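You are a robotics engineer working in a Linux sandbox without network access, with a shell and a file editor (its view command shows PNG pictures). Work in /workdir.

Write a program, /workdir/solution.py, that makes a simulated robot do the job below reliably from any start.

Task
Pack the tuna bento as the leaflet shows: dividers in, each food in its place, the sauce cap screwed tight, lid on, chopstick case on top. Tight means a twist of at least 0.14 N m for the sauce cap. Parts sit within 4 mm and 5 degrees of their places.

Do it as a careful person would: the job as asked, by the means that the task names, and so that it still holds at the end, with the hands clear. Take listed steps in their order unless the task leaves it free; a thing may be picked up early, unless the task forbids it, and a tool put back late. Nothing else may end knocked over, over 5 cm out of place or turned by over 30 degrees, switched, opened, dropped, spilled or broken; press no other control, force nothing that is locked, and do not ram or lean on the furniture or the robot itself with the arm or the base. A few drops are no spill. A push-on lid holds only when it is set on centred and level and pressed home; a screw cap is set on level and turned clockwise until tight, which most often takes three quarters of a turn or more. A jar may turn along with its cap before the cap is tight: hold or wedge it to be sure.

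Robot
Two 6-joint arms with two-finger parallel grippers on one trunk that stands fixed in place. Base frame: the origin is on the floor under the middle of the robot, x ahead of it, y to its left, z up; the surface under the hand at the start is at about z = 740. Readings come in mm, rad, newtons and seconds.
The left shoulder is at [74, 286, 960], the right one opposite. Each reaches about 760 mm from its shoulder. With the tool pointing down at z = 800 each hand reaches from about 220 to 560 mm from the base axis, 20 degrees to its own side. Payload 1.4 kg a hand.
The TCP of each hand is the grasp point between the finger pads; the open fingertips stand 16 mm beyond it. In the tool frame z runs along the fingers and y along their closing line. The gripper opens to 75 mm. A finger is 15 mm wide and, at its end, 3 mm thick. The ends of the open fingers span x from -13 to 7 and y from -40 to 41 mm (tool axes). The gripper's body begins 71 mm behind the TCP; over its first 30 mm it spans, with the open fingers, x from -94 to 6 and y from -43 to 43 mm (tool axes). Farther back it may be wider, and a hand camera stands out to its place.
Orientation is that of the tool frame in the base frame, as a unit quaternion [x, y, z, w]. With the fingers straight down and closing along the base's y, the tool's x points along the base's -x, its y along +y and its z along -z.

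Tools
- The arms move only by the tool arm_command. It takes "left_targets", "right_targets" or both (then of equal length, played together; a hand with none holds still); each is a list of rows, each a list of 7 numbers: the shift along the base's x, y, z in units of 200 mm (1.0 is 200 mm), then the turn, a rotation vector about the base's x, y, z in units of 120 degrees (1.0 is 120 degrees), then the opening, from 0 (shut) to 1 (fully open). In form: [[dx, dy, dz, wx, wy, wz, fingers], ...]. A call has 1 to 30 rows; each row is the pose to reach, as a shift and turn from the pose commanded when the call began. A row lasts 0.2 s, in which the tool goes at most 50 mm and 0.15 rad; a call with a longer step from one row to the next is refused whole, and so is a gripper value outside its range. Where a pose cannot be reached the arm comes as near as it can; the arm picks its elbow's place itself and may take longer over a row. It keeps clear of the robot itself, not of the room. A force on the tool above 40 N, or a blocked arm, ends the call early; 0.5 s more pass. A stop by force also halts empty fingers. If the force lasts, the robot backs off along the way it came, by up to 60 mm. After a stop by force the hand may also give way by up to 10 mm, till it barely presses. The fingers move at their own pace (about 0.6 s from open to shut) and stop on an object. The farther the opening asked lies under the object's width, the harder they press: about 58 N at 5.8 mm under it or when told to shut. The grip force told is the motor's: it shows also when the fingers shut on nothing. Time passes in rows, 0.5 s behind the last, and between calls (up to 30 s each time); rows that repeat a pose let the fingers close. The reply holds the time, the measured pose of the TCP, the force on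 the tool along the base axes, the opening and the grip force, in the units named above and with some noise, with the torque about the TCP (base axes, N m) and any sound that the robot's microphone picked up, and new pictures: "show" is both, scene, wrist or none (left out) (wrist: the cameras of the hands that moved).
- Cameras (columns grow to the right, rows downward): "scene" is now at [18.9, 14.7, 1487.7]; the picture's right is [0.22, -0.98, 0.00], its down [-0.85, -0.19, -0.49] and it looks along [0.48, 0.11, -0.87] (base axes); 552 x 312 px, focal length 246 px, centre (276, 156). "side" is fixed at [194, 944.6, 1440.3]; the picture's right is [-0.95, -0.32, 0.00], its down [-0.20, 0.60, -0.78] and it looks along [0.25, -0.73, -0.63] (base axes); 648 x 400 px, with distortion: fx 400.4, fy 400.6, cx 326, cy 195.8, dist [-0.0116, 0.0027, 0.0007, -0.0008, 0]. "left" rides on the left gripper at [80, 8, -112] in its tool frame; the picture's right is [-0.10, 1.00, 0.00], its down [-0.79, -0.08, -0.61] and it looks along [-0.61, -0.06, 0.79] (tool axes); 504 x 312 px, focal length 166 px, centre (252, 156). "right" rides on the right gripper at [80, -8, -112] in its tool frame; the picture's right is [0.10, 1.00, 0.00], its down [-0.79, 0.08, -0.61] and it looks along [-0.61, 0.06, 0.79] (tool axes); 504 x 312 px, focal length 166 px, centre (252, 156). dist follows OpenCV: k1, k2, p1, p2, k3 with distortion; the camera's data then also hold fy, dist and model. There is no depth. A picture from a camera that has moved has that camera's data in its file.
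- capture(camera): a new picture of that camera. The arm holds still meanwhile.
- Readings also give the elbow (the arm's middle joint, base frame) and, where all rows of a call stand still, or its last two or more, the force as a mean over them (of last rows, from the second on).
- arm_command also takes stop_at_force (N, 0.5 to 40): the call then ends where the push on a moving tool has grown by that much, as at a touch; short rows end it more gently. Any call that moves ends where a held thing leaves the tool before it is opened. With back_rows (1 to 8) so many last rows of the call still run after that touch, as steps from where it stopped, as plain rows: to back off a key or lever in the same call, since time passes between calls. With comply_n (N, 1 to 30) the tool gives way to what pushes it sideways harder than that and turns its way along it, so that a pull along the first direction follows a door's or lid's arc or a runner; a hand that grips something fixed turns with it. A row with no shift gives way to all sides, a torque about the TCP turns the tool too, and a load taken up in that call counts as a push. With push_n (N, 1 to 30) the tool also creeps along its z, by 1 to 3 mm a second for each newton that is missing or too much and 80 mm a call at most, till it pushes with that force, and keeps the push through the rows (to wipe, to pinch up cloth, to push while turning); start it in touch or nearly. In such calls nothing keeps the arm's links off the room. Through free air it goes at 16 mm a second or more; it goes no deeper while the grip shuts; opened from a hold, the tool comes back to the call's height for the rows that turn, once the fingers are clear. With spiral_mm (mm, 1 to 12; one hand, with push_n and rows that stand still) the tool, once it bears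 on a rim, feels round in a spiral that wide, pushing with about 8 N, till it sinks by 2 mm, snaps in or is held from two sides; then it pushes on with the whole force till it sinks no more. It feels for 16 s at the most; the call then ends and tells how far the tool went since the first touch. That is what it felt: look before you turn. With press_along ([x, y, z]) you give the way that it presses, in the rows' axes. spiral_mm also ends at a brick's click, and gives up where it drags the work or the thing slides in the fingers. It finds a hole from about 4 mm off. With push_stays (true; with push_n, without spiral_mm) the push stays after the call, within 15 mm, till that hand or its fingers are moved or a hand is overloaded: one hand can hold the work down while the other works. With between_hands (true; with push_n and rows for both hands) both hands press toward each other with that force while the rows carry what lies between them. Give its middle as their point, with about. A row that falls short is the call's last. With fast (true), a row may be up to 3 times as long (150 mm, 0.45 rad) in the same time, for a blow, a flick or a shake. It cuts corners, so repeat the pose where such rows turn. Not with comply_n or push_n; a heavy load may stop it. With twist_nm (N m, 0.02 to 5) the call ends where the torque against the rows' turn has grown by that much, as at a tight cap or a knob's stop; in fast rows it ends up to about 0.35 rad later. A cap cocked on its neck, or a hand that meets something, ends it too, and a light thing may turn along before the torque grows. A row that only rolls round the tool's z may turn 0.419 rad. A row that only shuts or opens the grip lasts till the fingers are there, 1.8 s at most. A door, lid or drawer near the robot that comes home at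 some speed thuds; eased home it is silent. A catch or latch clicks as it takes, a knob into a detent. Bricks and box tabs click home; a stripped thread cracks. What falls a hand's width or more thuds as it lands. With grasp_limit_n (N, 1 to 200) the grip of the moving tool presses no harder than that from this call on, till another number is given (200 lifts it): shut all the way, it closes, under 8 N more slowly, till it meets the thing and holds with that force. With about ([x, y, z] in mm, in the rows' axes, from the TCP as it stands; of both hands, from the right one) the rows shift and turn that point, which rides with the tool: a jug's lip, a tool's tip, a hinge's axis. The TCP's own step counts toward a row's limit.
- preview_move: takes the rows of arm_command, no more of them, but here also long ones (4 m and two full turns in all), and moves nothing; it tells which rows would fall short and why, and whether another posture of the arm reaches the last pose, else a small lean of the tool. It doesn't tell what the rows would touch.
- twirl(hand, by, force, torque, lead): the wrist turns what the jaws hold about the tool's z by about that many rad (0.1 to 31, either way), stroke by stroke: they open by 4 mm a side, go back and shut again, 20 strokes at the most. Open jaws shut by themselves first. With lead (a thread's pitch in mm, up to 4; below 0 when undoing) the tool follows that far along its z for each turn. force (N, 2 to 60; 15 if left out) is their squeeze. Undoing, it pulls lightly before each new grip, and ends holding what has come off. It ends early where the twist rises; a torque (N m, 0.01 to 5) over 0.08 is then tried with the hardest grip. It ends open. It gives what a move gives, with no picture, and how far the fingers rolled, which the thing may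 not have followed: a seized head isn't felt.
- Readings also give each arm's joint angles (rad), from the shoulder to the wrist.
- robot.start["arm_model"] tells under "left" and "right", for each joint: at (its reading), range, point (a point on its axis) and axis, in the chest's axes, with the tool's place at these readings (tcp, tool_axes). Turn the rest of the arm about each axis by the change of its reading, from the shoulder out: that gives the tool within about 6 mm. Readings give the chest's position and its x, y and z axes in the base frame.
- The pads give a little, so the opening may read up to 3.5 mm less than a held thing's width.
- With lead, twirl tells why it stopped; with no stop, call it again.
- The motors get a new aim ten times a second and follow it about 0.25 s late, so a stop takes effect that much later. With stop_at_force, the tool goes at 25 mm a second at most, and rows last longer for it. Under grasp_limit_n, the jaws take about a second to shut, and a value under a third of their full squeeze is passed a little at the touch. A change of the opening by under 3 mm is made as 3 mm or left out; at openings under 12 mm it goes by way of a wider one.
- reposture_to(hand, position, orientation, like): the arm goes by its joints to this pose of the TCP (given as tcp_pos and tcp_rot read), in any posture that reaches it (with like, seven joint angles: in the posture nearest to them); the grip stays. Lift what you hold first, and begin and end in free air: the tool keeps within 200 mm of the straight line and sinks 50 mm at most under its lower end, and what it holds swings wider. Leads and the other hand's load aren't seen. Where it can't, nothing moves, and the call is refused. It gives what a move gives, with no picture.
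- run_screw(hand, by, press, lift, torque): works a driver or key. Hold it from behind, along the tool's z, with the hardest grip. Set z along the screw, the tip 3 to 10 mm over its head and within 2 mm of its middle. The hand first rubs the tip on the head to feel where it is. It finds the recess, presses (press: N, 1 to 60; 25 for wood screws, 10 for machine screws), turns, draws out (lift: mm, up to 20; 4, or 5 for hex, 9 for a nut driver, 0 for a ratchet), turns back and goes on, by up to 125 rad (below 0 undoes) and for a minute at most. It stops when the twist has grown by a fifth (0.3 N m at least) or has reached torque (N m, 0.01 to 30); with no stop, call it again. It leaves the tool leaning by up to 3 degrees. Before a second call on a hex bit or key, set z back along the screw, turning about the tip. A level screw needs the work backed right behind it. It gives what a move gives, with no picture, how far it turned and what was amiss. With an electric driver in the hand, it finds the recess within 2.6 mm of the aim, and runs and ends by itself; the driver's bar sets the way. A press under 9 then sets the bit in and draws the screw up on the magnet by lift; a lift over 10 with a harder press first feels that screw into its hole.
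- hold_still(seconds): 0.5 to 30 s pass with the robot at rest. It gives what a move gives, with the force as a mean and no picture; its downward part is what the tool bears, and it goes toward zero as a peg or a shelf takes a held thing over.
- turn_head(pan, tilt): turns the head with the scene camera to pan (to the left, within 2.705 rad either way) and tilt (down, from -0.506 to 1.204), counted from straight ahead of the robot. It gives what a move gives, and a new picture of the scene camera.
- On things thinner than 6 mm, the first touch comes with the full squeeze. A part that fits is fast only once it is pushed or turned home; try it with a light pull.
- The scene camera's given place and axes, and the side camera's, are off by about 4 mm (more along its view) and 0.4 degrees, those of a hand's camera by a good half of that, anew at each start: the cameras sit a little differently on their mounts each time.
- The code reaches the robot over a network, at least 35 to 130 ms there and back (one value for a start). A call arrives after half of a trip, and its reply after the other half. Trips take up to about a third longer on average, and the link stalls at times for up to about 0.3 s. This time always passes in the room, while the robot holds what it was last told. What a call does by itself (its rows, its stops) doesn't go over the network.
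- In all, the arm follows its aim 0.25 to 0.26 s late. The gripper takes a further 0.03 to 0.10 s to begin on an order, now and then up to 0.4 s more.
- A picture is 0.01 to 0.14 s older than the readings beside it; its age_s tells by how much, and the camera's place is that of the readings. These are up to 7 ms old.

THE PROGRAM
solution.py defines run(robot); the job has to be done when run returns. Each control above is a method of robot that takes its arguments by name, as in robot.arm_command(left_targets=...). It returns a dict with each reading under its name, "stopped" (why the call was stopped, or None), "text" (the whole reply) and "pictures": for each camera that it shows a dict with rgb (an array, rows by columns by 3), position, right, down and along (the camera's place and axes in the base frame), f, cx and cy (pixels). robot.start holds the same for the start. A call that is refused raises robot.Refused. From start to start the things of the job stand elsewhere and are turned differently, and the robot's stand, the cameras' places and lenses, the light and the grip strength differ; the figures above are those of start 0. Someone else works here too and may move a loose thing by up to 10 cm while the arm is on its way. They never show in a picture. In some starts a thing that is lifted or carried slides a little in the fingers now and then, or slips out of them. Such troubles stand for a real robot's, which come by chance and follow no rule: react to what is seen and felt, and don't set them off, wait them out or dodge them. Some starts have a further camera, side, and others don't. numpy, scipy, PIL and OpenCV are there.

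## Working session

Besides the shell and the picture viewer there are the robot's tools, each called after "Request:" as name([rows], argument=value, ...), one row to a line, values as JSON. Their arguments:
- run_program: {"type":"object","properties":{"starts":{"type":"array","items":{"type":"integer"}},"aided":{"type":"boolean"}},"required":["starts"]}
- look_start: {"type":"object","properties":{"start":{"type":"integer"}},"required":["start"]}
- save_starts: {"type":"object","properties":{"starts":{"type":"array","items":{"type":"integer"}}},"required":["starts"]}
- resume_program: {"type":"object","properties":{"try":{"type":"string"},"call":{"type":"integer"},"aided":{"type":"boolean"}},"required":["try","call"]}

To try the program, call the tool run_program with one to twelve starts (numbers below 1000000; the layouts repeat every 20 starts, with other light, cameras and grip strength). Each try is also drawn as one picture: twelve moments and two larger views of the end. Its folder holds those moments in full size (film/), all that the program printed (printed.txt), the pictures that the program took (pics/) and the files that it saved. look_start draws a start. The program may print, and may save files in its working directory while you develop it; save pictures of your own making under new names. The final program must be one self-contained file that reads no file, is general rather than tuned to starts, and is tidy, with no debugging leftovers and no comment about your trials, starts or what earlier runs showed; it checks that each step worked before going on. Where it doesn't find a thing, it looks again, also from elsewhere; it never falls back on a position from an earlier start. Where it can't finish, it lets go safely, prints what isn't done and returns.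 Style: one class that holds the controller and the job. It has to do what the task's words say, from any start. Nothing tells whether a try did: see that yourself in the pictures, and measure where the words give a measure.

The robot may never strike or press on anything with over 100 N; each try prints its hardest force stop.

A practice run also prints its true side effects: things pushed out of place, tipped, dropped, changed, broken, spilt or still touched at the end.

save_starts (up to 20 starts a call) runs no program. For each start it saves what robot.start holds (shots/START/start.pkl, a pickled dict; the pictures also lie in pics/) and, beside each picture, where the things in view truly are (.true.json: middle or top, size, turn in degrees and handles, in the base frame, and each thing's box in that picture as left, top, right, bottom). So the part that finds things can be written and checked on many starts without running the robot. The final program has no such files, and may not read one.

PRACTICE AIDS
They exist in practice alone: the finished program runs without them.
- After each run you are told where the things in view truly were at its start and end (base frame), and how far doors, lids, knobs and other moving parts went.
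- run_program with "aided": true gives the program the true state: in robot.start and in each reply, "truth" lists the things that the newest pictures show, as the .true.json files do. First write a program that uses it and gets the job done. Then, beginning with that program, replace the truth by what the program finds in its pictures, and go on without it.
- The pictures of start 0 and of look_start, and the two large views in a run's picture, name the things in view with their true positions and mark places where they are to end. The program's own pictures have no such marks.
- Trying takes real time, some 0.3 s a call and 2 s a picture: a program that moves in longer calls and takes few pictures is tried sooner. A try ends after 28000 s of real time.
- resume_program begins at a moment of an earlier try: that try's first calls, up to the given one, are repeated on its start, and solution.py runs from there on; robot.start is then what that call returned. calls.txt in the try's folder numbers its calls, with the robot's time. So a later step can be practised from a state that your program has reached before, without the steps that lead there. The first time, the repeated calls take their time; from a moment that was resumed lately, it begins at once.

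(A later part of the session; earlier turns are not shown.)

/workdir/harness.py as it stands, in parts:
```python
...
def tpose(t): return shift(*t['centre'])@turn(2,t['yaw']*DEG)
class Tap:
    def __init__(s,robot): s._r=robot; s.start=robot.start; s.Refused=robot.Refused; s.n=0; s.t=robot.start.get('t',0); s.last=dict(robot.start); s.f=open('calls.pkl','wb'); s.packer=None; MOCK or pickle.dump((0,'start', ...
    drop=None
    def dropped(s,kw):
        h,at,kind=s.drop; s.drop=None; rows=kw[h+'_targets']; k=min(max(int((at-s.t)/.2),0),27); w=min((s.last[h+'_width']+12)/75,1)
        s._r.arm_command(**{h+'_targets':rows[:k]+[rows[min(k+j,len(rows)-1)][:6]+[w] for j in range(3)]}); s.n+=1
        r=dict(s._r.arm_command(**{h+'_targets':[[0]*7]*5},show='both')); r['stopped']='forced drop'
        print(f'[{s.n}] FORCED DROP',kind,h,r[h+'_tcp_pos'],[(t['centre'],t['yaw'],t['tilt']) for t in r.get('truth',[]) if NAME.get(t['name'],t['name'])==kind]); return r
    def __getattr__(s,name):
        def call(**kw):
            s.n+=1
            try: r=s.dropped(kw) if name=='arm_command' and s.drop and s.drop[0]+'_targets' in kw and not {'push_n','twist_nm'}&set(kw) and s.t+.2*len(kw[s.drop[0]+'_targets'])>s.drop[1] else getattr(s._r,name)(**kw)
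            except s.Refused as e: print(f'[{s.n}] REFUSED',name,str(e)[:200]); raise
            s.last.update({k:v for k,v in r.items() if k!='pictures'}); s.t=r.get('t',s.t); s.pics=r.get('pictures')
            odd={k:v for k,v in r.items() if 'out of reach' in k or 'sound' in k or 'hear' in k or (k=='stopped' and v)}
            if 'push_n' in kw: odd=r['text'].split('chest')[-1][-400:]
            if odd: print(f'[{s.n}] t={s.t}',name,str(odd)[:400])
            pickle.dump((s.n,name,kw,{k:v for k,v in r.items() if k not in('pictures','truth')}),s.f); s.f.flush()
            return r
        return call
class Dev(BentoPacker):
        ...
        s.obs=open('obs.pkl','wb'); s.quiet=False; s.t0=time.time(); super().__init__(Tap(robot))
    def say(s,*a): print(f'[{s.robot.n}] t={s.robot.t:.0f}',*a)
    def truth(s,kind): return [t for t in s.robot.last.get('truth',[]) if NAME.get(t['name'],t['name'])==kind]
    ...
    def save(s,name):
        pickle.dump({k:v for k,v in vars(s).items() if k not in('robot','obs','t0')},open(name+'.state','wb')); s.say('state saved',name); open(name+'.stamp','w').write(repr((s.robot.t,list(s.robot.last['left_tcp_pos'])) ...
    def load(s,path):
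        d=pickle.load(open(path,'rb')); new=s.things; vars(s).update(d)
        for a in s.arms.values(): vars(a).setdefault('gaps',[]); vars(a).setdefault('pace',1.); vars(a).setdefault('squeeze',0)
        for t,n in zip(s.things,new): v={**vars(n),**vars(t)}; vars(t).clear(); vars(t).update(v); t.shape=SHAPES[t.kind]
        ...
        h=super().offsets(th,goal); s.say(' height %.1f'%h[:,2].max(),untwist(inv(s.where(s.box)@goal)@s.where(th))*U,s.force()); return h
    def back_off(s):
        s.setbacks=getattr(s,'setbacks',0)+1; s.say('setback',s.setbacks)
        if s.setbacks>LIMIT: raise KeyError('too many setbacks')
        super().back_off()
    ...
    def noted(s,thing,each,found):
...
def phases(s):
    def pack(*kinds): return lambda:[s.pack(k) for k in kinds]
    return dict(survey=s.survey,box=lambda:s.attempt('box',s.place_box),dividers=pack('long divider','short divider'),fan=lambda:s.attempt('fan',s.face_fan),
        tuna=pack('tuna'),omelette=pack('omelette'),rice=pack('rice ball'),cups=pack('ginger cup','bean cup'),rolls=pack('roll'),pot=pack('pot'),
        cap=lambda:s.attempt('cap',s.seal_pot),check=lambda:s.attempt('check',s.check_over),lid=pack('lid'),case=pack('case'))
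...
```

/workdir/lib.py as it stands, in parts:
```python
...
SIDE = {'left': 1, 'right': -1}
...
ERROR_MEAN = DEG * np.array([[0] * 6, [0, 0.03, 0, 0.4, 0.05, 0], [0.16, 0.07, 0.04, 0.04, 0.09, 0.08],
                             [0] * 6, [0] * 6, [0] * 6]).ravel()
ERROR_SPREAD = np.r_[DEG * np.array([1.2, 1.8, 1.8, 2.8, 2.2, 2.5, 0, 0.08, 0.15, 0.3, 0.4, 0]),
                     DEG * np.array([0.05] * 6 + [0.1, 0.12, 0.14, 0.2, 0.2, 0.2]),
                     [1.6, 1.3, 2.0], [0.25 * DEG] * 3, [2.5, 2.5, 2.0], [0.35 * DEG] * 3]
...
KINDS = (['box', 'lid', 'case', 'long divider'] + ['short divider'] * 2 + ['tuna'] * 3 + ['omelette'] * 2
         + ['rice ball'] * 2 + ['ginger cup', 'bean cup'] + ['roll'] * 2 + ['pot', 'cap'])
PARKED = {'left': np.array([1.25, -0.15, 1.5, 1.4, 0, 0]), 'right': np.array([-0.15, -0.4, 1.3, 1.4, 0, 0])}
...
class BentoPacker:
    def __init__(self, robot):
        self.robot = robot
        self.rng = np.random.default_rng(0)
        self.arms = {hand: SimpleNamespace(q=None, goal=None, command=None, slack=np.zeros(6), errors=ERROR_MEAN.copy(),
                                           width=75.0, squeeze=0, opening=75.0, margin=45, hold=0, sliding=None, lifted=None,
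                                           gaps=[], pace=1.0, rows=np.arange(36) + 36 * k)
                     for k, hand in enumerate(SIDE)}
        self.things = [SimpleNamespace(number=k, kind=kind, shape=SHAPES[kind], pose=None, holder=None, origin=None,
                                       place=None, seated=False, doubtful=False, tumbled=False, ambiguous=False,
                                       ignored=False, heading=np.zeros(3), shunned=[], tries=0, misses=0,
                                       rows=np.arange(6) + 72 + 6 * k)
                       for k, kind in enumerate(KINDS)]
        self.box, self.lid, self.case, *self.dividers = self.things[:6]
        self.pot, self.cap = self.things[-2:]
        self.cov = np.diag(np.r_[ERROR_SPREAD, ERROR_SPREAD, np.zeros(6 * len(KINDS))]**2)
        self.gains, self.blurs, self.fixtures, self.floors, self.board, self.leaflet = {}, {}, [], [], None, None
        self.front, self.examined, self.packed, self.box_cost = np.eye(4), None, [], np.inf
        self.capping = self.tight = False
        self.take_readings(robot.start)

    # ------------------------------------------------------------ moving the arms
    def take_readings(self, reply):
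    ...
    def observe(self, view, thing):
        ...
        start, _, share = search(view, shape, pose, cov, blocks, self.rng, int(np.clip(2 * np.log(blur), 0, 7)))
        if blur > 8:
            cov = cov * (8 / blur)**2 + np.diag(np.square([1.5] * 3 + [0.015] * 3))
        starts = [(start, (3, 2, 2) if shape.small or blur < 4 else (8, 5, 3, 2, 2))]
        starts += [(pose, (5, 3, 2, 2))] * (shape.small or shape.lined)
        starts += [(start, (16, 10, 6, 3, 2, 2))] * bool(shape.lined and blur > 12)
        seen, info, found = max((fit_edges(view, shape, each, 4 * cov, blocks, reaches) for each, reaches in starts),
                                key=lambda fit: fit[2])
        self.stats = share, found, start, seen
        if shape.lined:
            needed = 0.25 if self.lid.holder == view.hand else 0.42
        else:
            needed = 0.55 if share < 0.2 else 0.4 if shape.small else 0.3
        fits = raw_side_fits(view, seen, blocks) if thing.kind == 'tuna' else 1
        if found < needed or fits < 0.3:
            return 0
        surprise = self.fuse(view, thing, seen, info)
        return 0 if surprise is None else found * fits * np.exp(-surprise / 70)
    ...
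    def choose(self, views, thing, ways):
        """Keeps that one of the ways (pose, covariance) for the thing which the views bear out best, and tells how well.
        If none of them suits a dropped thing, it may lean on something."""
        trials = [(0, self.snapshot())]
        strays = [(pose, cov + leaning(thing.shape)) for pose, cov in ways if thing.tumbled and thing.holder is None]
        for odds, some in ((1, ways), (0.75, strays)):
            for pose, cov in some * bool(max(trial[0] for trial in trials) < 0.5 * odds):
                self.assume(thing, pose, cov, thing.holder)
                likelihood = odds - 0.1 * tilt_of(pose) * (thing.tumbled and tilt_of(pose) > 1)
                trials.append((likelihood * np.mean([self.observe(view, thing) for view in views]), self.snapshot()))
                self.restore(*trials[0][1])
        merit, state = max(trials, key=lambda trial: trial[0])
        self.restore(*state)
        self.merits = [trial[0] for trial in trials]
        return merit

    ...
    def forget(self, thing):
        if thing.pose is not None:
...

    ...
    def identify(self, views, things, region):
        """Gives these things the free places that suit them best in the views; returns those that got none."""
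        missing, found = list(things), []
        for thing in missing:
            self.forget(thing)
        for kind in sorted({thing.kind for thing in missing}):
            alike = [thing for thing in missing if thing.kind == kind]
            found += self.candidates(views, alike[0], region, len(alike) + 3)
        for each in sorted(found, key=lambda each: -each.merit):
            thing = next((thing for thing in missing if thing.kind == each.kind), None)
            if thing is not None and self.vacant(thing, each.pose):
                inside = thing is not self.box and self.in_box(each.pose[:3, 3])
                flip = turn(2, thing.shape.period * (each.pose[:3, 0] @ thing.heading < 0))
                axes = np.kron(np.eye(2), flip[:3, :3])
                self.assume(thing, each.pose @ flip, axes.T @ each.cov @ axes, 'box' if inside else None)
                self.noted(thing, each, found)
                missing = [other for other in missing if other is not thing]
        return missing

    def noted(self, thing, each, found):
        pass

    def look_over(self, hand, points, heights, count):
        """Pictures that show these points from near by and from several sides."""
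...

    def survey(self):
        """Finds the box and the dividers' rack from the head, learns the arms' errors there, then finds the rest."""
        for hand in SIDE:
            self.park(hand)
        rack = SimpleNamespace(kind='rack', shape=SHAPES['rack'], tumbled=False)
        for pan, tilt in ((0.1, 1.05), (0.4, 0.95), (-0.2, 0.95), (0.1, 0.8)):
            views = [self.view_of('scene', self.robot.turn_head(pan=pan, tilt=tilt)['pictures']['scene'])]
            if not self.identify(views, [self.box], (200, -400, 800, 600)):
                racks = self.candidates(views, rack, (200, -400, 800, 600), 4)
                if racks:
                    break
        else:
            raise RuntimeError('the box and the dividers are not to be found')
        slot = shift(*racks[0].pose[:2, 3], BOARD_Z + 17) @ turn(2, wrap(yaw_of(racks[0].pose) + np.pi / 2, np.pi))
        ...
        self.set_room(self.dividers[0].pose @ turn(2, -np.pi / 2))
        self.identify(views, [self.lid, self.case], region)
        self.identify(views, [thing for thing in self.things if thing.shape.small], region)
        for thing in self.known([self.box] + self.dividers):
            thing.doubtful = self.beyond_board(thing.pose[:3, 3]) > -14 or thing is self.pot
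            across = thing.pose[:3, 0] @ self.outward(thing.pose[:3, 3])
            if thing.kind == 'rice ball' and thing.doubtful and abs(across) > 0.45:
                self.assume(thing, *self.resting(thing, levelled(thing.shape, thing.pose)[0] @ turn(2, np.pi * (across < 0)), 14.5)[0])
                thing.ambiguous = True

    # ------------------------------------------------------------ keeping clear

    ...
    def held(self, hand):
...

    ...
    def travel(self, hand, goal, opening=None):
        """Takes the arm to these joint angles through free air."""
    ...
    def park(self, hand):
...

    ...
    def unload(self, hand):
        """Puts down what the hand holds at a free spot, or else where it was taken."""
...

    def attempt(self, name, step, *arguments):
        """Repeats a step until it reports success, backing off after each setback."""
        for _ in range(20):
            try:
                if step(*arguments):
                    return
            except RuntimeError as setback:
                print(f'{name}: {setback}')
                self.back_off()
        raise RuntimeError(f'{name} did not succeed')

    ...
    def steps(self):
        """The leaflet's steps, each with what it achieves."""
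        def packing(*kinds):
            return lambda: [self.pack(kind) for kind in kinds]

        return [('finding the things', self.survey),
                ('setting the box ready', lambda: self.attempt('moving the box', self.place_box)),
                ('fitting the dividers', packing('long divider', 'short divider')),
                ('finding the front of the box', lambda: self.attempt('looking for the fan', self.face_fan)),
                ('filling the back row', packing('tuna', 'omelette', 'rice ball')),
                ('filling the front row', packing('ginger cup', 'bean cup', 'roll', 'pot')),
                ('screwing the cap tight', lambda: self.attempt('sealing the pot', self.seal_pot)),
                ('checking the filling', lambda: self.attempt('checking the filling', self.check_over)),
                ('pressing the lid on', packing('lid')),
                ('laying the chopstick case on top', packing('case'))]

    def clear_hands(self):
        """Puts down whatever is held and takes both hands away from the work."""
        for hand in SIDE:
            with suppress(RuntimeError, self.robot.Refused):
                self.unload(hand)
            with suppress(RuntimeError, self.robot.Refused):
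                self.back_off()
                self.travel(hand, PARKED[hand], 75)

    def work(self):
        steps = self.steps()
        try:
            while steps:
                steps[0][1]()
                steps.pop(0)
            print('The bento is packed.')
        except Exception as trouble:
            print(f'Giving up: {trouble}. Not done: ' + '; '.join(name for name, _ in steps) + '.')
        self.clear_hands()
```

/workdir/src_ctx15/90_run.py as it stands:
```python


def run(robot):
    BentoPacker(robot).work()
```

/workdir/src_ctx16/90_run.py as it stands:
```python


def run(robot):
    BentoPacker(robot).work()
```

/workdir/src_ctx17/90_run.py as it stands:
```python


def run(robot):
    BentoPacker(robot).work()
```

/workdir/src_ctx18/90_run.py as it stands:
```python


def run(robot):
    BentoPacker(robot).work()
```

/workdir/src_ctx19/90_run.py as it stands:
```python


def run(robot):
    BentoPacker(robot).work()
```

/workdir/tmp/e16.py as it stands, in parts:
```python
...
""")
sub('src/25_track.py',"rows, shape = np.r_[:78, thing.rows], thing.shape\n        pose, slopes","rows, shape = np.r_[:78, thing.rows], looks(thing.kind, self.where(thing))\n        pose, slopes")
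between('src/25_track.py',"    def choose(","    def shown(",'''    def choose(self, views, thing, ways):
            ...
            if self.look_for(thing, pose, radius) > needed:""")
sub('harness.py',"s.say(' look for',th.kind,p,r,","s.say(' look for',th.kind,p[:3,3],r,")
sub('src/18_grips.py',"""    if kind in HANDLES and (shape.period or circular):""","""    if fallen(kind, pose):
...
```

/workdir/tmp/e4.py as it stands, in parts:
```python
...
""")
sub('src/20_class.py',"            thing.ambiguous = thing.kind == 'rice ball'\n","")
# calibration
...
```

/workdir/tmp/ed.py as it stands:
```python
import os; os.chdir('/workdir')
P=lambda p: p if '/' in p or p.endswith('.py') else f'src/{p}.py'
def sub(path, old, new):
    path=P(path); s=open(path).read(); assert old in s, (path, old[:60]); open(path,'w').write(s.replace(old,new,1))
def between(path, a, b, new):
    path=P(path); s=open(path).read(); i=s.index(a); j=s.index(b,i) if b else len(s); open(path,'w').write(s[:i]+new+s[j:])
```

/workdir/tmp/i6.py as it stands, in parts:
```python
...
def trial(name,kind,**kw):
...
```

```bash
cd /workdir && cat > tmp/e1.py <<'E'
from ed import *
sub('25_track', "        self.stats = share, found, start, seen\n", "")
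sub('25_track', "        self.merits = [trial[0] for trial in trials]\n", "")
sub('27_find', "                self.noted(thing, each, found)\n", "")
sub('27_find', "    def noted(self, thing, each, found):\n        pass\n\n", "")
sub('27_find', """            self.park(hand)
        rack = Simple""", """            self.park(hand)
        self.begin_anew()
        rack = Simple""")
sub('27_find', """                thing.ambiguous = True
""", """                thing.ambiguous = True
        return True
""")
sub('27_find', "    def survey(self):", '''    def begin_anew(self):
        """Forgets where the things are and what has been learnt of the arms."""
        self.cov = np.diag(np.r_[ERROR_SPREAD, ERROR_SPREAD, np.zeros(6 * len(KINDS))]**2)
        for arm in self.arms.values():
            arm.errors, arm.margin = ERROR_MEAN.copy(), 45
        for thing in self.things:
            self.forget(thing)

    def survey(self):''')
sub('20_class', "        self.cov = np.diag(np.r_[ERROR_SPREAD, ERROR_SPREAD, np.zeros(6 * len(KINDS))]**2)\n", "")
sub('20_class', "        self.take_readings(robot.start)\n", "        self.setback = (RuntimeError, ValueError, robot.Refused)\n        self.begin_anew()\n        self.take_readings(robot.start)\n")
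between('20_class', "        self.arms = {hand", "        self.things = ", """        self.arms = {hand: SimpleNamespace(q=None, goal=None, command=None, slack=np.zeros(6), width=75.0, squeeze=0,
                                           opening=75.0, hold=0, sliding=None, lifted=None, gaps=[], pace=1.0,
                                           rows=np.arange(36) + 36 * k)
                     for k, hand in enumerate(SIDE)}
""")
between('40_job', "    def attempt(", "    def back_off", '''    def attempt(self, name, step):
        """Repeats a step until it reports success, backing off after each setback."""
        for _ in range(30):
            try:
                if step():
                    return
            except self.setback as setback:
                print(f'{name}: {setback}')
                self.back_off()
        raise RuntimeError(f'{name} did not succeed')

''')
sub('40_job', "('finding the things', self.survey)", "('finding the things', lambda: self.attempt('looking over the table', self.survey))")
between('40_job', "    def clear_hands", "    def work(", '''    def clear_hands(self):
        """Puts down whatever is held and takes both hands away from the work."""
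        for hand in SIDE:
            with suppress(*self.setback):
                self.attempt('letting go', lambda: self.unload(hand) or self.held(hand) is None)
            with suppress(*self.setback):
                self.back_off()
                self.travel(hand, PARKED[hand], 75)

''')
sub('harness.py', "class Tap:", """STATS=[0,0]; _search,_fit=search,fit_edges
def search(*a,**k): r=_search(*a,**k); STATS[:]=r[2],0; return r
def fit_edges(*a,**k): r=_fit(*a,**k); STATS[1]=max(STATS[1],r[2]); return r
class Tap:""")
sub('harness.py', "    def say(s,*a)", "    stats=property(lambda s:tuple(STATS))\n    def say(s,*a)")
sub('harness.py', "not in('robot','obs','t0')", "not in('robot','obs','t0','setback')")
sub('harness.py', "d=pickle.load(open(path,'rb')); new", "d=pickle.load(open(path,'rb')); d.pop('stats',0); new")
sub('harness.py', "survey=s.survey,", "survey=lambda:s.attempt('survey',s.survey),")
E
(cd tmp && python e1.py); grep -n 'setback\b' harness.py | cut -c1-120; grep -n '\.number\|number=' src/*.py | cut -c1-100; awk 'length>120{print FILENAME":"FNR": "$0}' src/*.py
```

```text
56:        pickle.dump({k:v for k,v in vars(s).items() if k not in('robot','obs','t0','setback')},open(name+'.state','wb
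91:        s.setbacks=getattr(s,'setbacks',0)+1; s.say('setback',s.setbacks)
src/20_class.py:20:        self.things = [SimpleNamespace(number=k, kind=kind, shape=SHAPES[kind], p
src/05_arm.py:64:     return (np.array([6.5, 6, 7.5, 12.5, 13.5, 12.7]) + np.array([0, 2, 1.3, 0, 0, 0]) * abs(gravity_load(hand, q))) / 1e3
src/05_arm.py:92:     front = np.interp(height, *([0, 87], [-8, -78]) if hull else ([0, 8, 16, 29, 43, 87], [-8, -11, -14, -22, -35, -78]))
src/10_shapes.py:25:           'dark crust': ('crust', 'brown', 'floor'), 'dark gloss': ('brown', 'floor'), 'glare': ('black', 'grey', 'white')}
src/10_shapes.py:108:     ridges = [solid([(x, y, 0, 16, 'lining'), (x, y, 0, 16.5, 'ridge'), (0, 0, 0, 16.5, 'ridge')], shift(at), posts=slice(0))
src/10_shapes.py:120:                  (123.5, 88, 27.5 if z else 11), np.pi, frame_boxes(123.5, 88, 10, -27.5 if z else -8, z - 1) + rails, 900,
src/10_shapes.py:148:     'roll': shape([disc((0, -12, 'black'), (16, -12, 'black'), (16, 12, 'white'), (5.5, 12, 'green'), (0, 12, 'green'))],
src/10_shapes.py:155:     'closed pot': shape([disc((0, -16.8, 'mirror'), (17.8, -16.8, 'mirror'), (17.8, 7.2, 'yellow'), (19.4, 7.2, 'yellow'),
src/15_vision.py:30:     lit = np.min([warm - tint + 0.4, 3.5 - warm + tint, warm - 1, 13 - warm, (light + 7 * warm + 15) / 10], 0).clip(-1, 1)
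src/15_vision.py:271:         scores = fall[np.arange(48), np.rint((moves @ levers.T - steps[0]) * 4).astype(int).clip(0, len(steps) - 1)].mean(1)
src/18_grips.py:46:     """The pose set level on the side that is lowest, with the middle at z = 0, and the middle's height over that side."""
src/20_class.py:80:                                                        orientation=Rotation.from_matrix(tool[:3, :3]).as_quat().tolist()))
src/25_track.py:153:         """Keeps that one of the ways (pose, covariance) for the thing which the views bear out best, and tells how well.
src/25_track.py:170:         points = carry(inv(camera) @ self.where(thing), corner_points(thing.shape) * [1, 1, 0] + [0, 0, thing.shape.half[2]])
src/27_find.py:117:         found = [each for each in found if each.outline > 0.3 and each.share * each.outline > (0.02 if thing.shape.lined else 0.06)]
src/27_find.py:299:                 self.assume(thing, *self.resting(thing, levelled(thing.shape, thing.pose)[0] @ turn(2, np.pi * (across < 0)), 14.5)[0])
src/35_hands.py:9:         self.leaflet = (rack @ shift(278, 50, -27) @ turn(1, 28 * DEG) @ shift(10, 0, 165), np.array([10.0, 285, 140]), 0)
src/35_hands.py:23:         costs = 0.3 * (5 - gaps.min(-1)).clip(0) + 0.4 * (2.5 - gaps.min(-1)).clip(0) + 0.12 * (15 - gaps[..., -len(BODY_POINTS):].min(-1)).clip(0)
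src/35_hands.py:67:             costs, openings = self.crowding(pose @ poses[some], figures[rows[some], 0] + 14 * abs(draws[some, 1]), thing)
src/35_hands.py:187:             flat = thing.shape.small or self.beyond_board(carry(self.where(thing), corner_points(thing.shape, 60))).max() < 0
src/35_hands.py:201:         """A red divider doesn't show against the box's red lining, and the fingers hide too much of a food that they hold."""
src/35_hands.py:334:         by_box = thing is not self.box and distances(at(0)[:3, 3], [(self.where(self.box), self.box.shape.half, 0)]) < 59
src/35_hands.py:383:         self.assume(thing, pose, self.spread(thing, pose, sideways, 0.5, min(0.6 / size, 0.01), sideways / size), holder)
src/40_job.py:89:         """Sets a food, a cup or the pot on the floor of the box.  One that touches down early has slid in the fingers."""
src/40_job.py:178:         """One long edge of the case goes in between the rails first, and leans on one of them while the rest follows."""
src/40_job.py:411:         """The right hand holds the divider out about upright, and the left one takes it from above by its other half."""
src/40_job.py:415:         x, y, yaw, roll = grid(np.arange(270, 451, 30), np.arange(-90, 151, 30), np.arange(36) * np.pi / 18, [-0.35, 0, 0.35])
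src/40_job.py:449:         in_way = np.array([distances(points, [(self.where(thing), thing.shape.half, 0)]).min(1) < 10 for thing in movable])
src/40_job.py:562:             fit = {'long divider': self.slot_in, 'short divider': self.slot_in, 'lid': self.press_on, 'case': self.lay_on}
src/40_job.py:592:             thing = max(free, key=lambda thing: -1e3 if thing.pose is None else self.where(thing)[1, 3] - self.where(thing)[0, 3])
```

```bash
cd /workdir && awk 'length>120{print FILENAME":"FNR": "$0}' src/*.py && cat build.sh && wc -l src/*.py
```

```text
src/05_arm.py:64:     return (np.array([6.5, 6, 7.5, 12.5, 13.5, 12.7]) + np.array([0, 2, 1.3, 0, 0, 0]) * abs(gravity_load(hand, q))) / 1e3
src/05_arm.py:92:     front = np.interp(height, *([0, 87], [-8, -78]) if hull else ([0, 8, 16, 29, 43, 87], [-8, -11, -14, -22, -35, -78]))
src/10_shapes.py:25:           'dark crust': ('crust', 'brown', 'floor'), 'dark gloss': ('brown', 'floor'), 'glare': ('black', 'grey', 'white')}
src/10_shapes.py:108:     ridges = [solid([(x, y, 0, 16, 'lining'), (x, y, 0, 16.5, 'ridge'), (0, 0, 0, 16.5, 'ridge')], shift(at), posts=slice(0))
src/10_shapes.py:120:                  (123.5, 88, 27.5 if z else 11), np.pi, frame_boxes(123.5, 88, 10, -27.5 if z else -8, z - 1) + rails, 900,
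src/10_shapes.py:148:     'roll': shape([disc((0, -12, 'black'), (16, -12, 'black'), (16, 12, 'white'), (5.5, 12, 'green'), (0, 12, 'green'))],
src/10_shapes.py:155:     'closed pot': shape([disc((0, -16.8, 'mirror'), (17.8, -16.8, 'mirror'), (17.8, 7.2, 'yellow'), (19.4, 7.2, 'yellow'),
src/15_vision.py:30:     lit = np.min([warm - tint + 0.4, 3.5 - warm + tint, warm - 1, 13 - warm, (light + 7 * warm + 15) / 10], 0).clip(-1, 1)
src/15_vision.py:271:         scores = fall[np.arange(48), np.rint((moves @ levers.T - steps[0]) * 4).astype(int).clip(0, len(steps) - 1)].mean(1)
src/18_grips.py:46:     """The pose set level on the side that is lowest, with the middle at z = 0, and the middle's height over that side."""
src/20_class.py:80:                                                        orientation=Rotation.from_matrix(tool[:3, :3]).as_quat().tolist()))
src/25_track.py:153:         """Keeps that one of the ways (pose, covariance) for the thing which the views bear out best, and tells how well.
src/25_track.py:170:         points = carry(inv(camera) @ self.where(thing), corner_points(thing.shape) * [1, 1, 0] + [0, 0, thing.shape.half[2]])
src/27_find.py:117:         found = [each for each in found if each.outline > 0.3 and each.share * each.outline > (0.02 if thing.shape.lined else 0.06)]
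src/27_find.py:299:                 self.assume(thing, *self.resting(thing, levelled(thing.shape, thing.pose)[0] @ turn(2, np.pi * (across < 0)), 14.5)[0])
src/35_hands.py:9:         self.leaflet = (rack @ shift(278, 50, -27) @ turn(1, 28 * DEG) @ shift(10, 0, 165), np.array([10.0, 285, 140]), 0)
src/35_hands.py:23:         costs = 0.3 * (5 - gaps.min(-1)).clip(0) + 0.4 * (2.5 - gaps.min(-1)).clip(0) + 0.12 * (15 - gaps[..., -len(BODY_POINTS):].min(-1)).clip(0)
src/35_hands.py:67:             costs, openings = self.crowding(pose @ poses[some], figures[rows[some], 0] + 14 * abs(draws[some, 1]), thing)
src/35_hands.py:187:             flat = thing.shape.small or self.beyond_board(carry(self.where(thing), corner_points(thing.shape, 60))).max() < 0
src/35_hands.py:201:         """A red divider doesn't show against the box's red lining, and the fingers hide too much of a food that they hold."""
src/35_hands.py:334:         by_box = thing is not self.box and distances(at(0)[:3, 3], [(self.where(self.box), self.box.shape.half, 0)]) < 59
src/35_hands.py:383:         self.assume(thing, pose, self.spread(thing, pose, sideways, 0.5, min(0.6 / size, 0.01), sideways / size), holder)
src/40_job.py:89:         """Sets a food, a cup or the pot on the floor of the box.  One that touches down early has slid in the fingers."""
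src/40_job.py:178:         """One long edge of the case goes in between the rails first, and leans on one of them while the rest follows."""
src/40_job.py:411:         """The right hand holds the divider out about upright, and the left one takes it from above by its other half."""
src/40_job.py:415:         x, y, yaw, roll = grid(np.arange(270, 451, 30), np.arange(-90, 151, 30), np.arange(36) * np.pi / 18, [-0.35, 0, 0.35])
src/40_job.py:449:         in_way = np.array([distances(points, [(self.where(thing), thing.shape.half, 0)]).min(1) < 10 for thing in movable])
src/40_job.py:562:             fit = {'long divider': self.slot_in, 'short divider': self.slot_in, 'lid': self.press_on, 'case': self.lay_on}
src/40_job.py:592:             thing = max(free, key=lambda thing: -1e3 if thing.pose is None else self.where(thing)[1, 3] - self.where(thing)[0, 3])
#!/bin/bash
# ./build.sh            -> final solution.py ; ./build.sh exp/NAME.py -> solution.py with dev harness
cd /workdir; cat src/[0-8]*.py > lib.py
if [ -z "$1" ]; then cat lib.py src/90_run.py > solution.py
elif [ "$1" != lib ]; then (echo "import os; os.environ['OMP_NUM_THREADS']=os.environ['OPENBLAS_NUM_THREADS']='1'"; cat lib.py harness.py "$1") > solution.py; fi
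    75 src/00_head.py
   106 src/05_arm.py
   161 src/10_shapes.py
   303 src/15_vision.py
    55 src/16_room.py
   106 src/17_match.py
    96 src/18_grips.py
   178 src/20_class.py
   173 src/25_track.py
   302 src/27_find.py
   137 src/30_plan.py
   410 src/35_hands.py
   636 src/40_job.py
     4 src/90_run.py
  2742 total
```

```bash
cd /workdir && cp -r src src_ctx20a && for f in src/*.py; do awk -v f=$f '{l[NR]=$0} END{for(i=1;i<=NR;i++) if(length(l[i])>120){print f":"i; for(j=i-1;j<=i+1;j++) print "   |"l[j]}}' $f; done | cut -c1-200
```

```text
src/05_arm.py:64
   |    """How far each joint comes to rest behind its command."""
   |    return (np.array([6.5, 6, 7.5, 12.5, 13.5, 12.7]) + np.array([0, 2, 1.3, 0, 0, 0]) * abs(gravity_load(hand, q))) / 1e3
   |
src/05_arm.py:92
   |    height = np.r_[np.arange(0, 48, step), 48, 60, 73, 87]
   |    front = np.interp(height, *([0, 87], [-8, -78]) if hull else ([0, 8, 16, 29, 43, 87], [-8, -11, -14, -22, -35, -78]))
   |    thick = np.interp(height, *([0, 87], [3, 20]) if hull else ([0, 12, 43, 87], [3, 3.7, 10, 21]))
src/10_shapes.py:25
   |          'glazed flesh': ('flesh', 'pink'), 'glazed fat': ('fat', 'white'),
   |          'dark crust': ('crust', 'brown', 'floor'), 'dark gloss': ('brown', 'floor'), 'glare': ('black', 'grey', 'white')}
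   |MATERIALS = list(COLOURS) + list(GLOSSY) + ['seared', 'sauce', 'mirror', 'lining', 'ridge']
src/10_shapes.py:108
   |             (118.9, 83.5, 0, -17.5, 'lining'), (0, 0, 0, -17.5, 'lining')]
   |    ridges = [solid([(x, y, 0, 16, 'lining'), (x, y, 0, 16.5, 'ridge'), (0, 0, 0, 16.5, 'ridge')], shift(at), posts=slice(0))
   |              for x, y, at in dividers]
src/10_shapes.py:120
   |    return shape([frame] + [block(x, y, 0, up, 'black lacquer', shift(*middle)) for middle, (x, y, up) in rails],
   |                 (123.5, 88, 27.5 if z else 11), np.pi, frame_boxes(123.5, 88, 10, -27.5 if z else -8, z - 1) + rails, 900,
   |                 panes=[((0, 0, z - 6), (118, 83, 5))], sharp=True)
src/10_shapes.py:148
   |    'rice ball': rice_ball(),
   |    'roll': shape([disc((0, -12, 'black'), (16, -12, 'black'), (16, 12, 'white'), (5.5, 12, 'green'), (0, 12, 'green'))],
   |                  (16, 16, 12), 0),
src/10_shapes.py:155
   |                  disc((15.8, 8, 'mirror'), (15.8, 14.5, 'sauce'), (0, 14.5, 'sauce'))], (18, 18, 14.5), 0),
   |    'closed pot': shape([disc((0, -16.8, 'mirror'), (17.8, -16.8, 'mirror'), (17.8, 7.2, 'yellow'), (19.4, 7.2, 'yellow'),
   |                              (19.4, 16.8, 'yellow'), (0, 16.8, 'yellow'), traced=[1, 3, 4])], (19.4, 19.4, 16.8), 0),
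src/15_vision.py:30
   |    light, warm, tint = features.T.astype(np.float32)
   |    lit = np.min([warm - tint + 0.4, 3.5 - warm + tint, warm - 1, 13 - warm, (light + 7 * warm + 15) / 10], 0).clip(-1, 1)
   |    food = np.minimum(table[[MATERIALS.index(name) for name in ('yellow', 'green', 'fat')]].max(0), 0.1)
src/15_vision.py:271
   |        moves = np.c_[tuple(grid(shifts, shifts, shifts[::2] / 40 * bool(shape.period), np.arange(-0.5, 2.6, 0.5)))]
   |        scores = fall[np.arange(48), np.rint((moves @ levers.T - steps[0]) * 4).astype(int).clip(0, len(steps) - 1)].mean(1)
   |        dx, dy, yaw, _ = np.average(moves, 0, np.exp((scores - scores.max()) / 0.012))
src/18_grips.py:46
   |def levelled(shape, pose):
   |    """The pose set level on the side that is lowest, with the middle at z = 0, and the middle's height over that side."""
   |    rest = resting_frame(shape, pose)
src/20_class.py:80
   |            self.take_readings(self.robot.reposture_to(hand=hand, position=tool[:3, 3].tolist(),
   |                                                       orientation=Rotation.from_matrix(tool[:3, :3]).as_quat().tolist()))
   |        except self.robot.Refused:
src/25_track.py:153
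   |    def choose(self, views, thing, ways):
   |        """Keeps that one of the ways (pose, covariance) for the thing which the views bear out best, and tells how well.
   |        If none of them suits a dropped thing, it may lean on something."""
src/25_track.py:170
   |        camera = self.camera(view)
   |        points = carry(inv(camera) @ self.where(thing), corner_points(thing.shape) * [1, 1, 0] + [0, 0, thing.shape.half[2]])
   |        free = look_up(view, project(view, points))[1] & (points[:, 2] > 30)
src/27_find.py:117
   |                    found += [self.rated(sights, thing, *each) for each in ways]
   |        found = [each for each in found if each.outline > 0.3 and each.share * each.outline > (0.02 if thing.shape.lined else 0.06)]
   |        return sorted(found, key=lambda each: -each.merit)
src/27_find.py:299
   |            if thing.kind == 'rice ball' and thing.doubtful and abs(across) > 0.45:
   |                self.assume(thing, *self.resting(thing, levelled(thing.shape, thing.pose)[0] @ turn(2, np.pi * (across < 0)), 14.5)[0])
   |                thing.ambiguous = True
src/35_hands.py:9
   |                         for x, span in ((0, 70), (-38, 49), (-76, 49)) for y in (-span, span)]
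   |        self.leaflet = (rack @ shift(278, 50, -27) @ turn(1, 28 * DEG) @ shift(10, 0, 165), np.array([10.0, 285, 140]), 0)
   |        self.fixtures += [self.leaflet, (rack @ shift(0, -800, 0), np.array([900.0, 100, 900]), 0),
src/35_hands.py:23
   |        gaps = (distances(carry(ways, opened(balls, openings)), self.solids([thing])) - balls[:, 3]).min(0)
   |        costs = 0.3 * (5 - gaps.min(-1)).clip(0) + 0.4 * (2.5 - gaps.min(-1)).clip(0) + 0.12 * (15 - gaps[..., -len(BODY_POINTS):].min(-1)).clip(0)
   |        costs = np.where(np.minimum.accumulate(gaps.min(-1)) > 0.5, costs + 0.08 * (10 - slack), np.inf)[1:]
src/35_hands.py:67
   |            some = order[first:first + 50]
   |            costs, openings = self.crowding(pose @ poses[some], figures[rows[some], 0] + 14 * abs(draws[some, 1]), thing)
   |            costs[joint_margin(self.joints_for(hand, pose @ poses[some])) < 0.01] = np.inf
src/35_hands.py:187
   |        else:
   |            flat = thing.shape.small or self.beyond_board(carry(self.where(thing), corner_points(thing.shape, 60))).max() < 0
   |            self.loosen(thing, 5, *(0, 0) if flat else (2, 2 / size), 4 / size)
src/35_hands.py:201
   |    def obscure(self, thing, hand):
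   |        """A red divider doesn't show against the box's red lining, and the fingers hide too much of a food that they hold."""
   |        if thing.kind.endswith('divider'):
src/35_hands.py:334
   |        at = lambda up: backed(self.where(thing) @ grip.pose, up)
   |        by_box = thing is not self.box and distances(at(0)[:3, 3], [(self.where(self.box), self.box.shape.half, 0)]) < 59
   |        watch = [self.box] * bool(by_box) + [thing]
src/35_hands.py:383
   |        pose = pose @ turn(2, yaw_of(self.where(thing) @ inv(goal))) @ shift(*-level[:3, 3]) @ level
   |        self.assume(thing, pose, self.spread(thing, pose, sideways, 0.5, min(0.6 / size, 0.01), sideways / size), holder)
   |        if holder == 'box':
src/40_job.py:89
   |    def lay_in(self, thing, goal):
   |        """Sets a food, a cup or the pot on the floor of the box.  One that touches down early has slid in the fingers."""
   |        self.come_over(thing, self.leeway(thing, goal, 8, [8, 25, 42]), 40, FINE * [1, 1, 2, 1.5, 1.5, 1])
src/40_job.py:178
   |    def lay_on(self, case, goal):
   |        """One long edge of the case goes in between the rails first, and leans on one of them while the rest follows."""
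   |        def rolled(angle, aside, up):
src/40_job.py:411
   |    def hand_over(self, divider):
   |        """The right hand holds the divider out about upright, and the left one takes it from above by its other half."""
   |        anchors, figures = handles(divider.kind, np.eye(4))
src/40_job.py:415
   |                   key=lambda pose: (pose @ CAMERA_MOUNT['left'])[0, 3] * inv(divider.pose)[0, 3])
   |        x, y, yaw, roll = grid(np.arange(270, 451, 30), np.arange(-90, 151, 30), np.arange(36) * np.pi / 18, [-0.35, 0, 0.35])
   |        spots = shift(x, y, BOARD_Z + 150) @ turn(2, yaw) @ turn(0, roll)
src/40_job.py:449
   |        room = distances(points, self.solids([self.box] + movable, floor=False)).min(1)
   |        in_way = np.array([distances(points, [(self.where(thing), thing.shape.half, 0)]).min(1) < 10 for thing in movable])
   |        costs = self.box_costs(poses) + (self.beyond_board(points).max(1) + 5).clip(0) / 12
src/40_job.py:562
   |        if goal is not None:
   |            fit = {'long divider': self.slot_in, 'short divider': self.slot_in, 'lid': self.press_on, 'case': self.lay_on}
   |            fit.get(thing.kind, self.lay_in)(thing, goal)
src/40_job.py:592
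   |            free = [thing for thing in self.things if thing.kind == kind and thing.place is None]
   |            thing = max(free, key=lambda thing: -1e3 if thing.pose is None else self.where(thing)[1, 3] - self.where(thing)[0, 3])
   |            z = LID_Z if thing is self.lid else self.box_level() - BOARD_Z - 27.5 + thing.shape.half[2]
```

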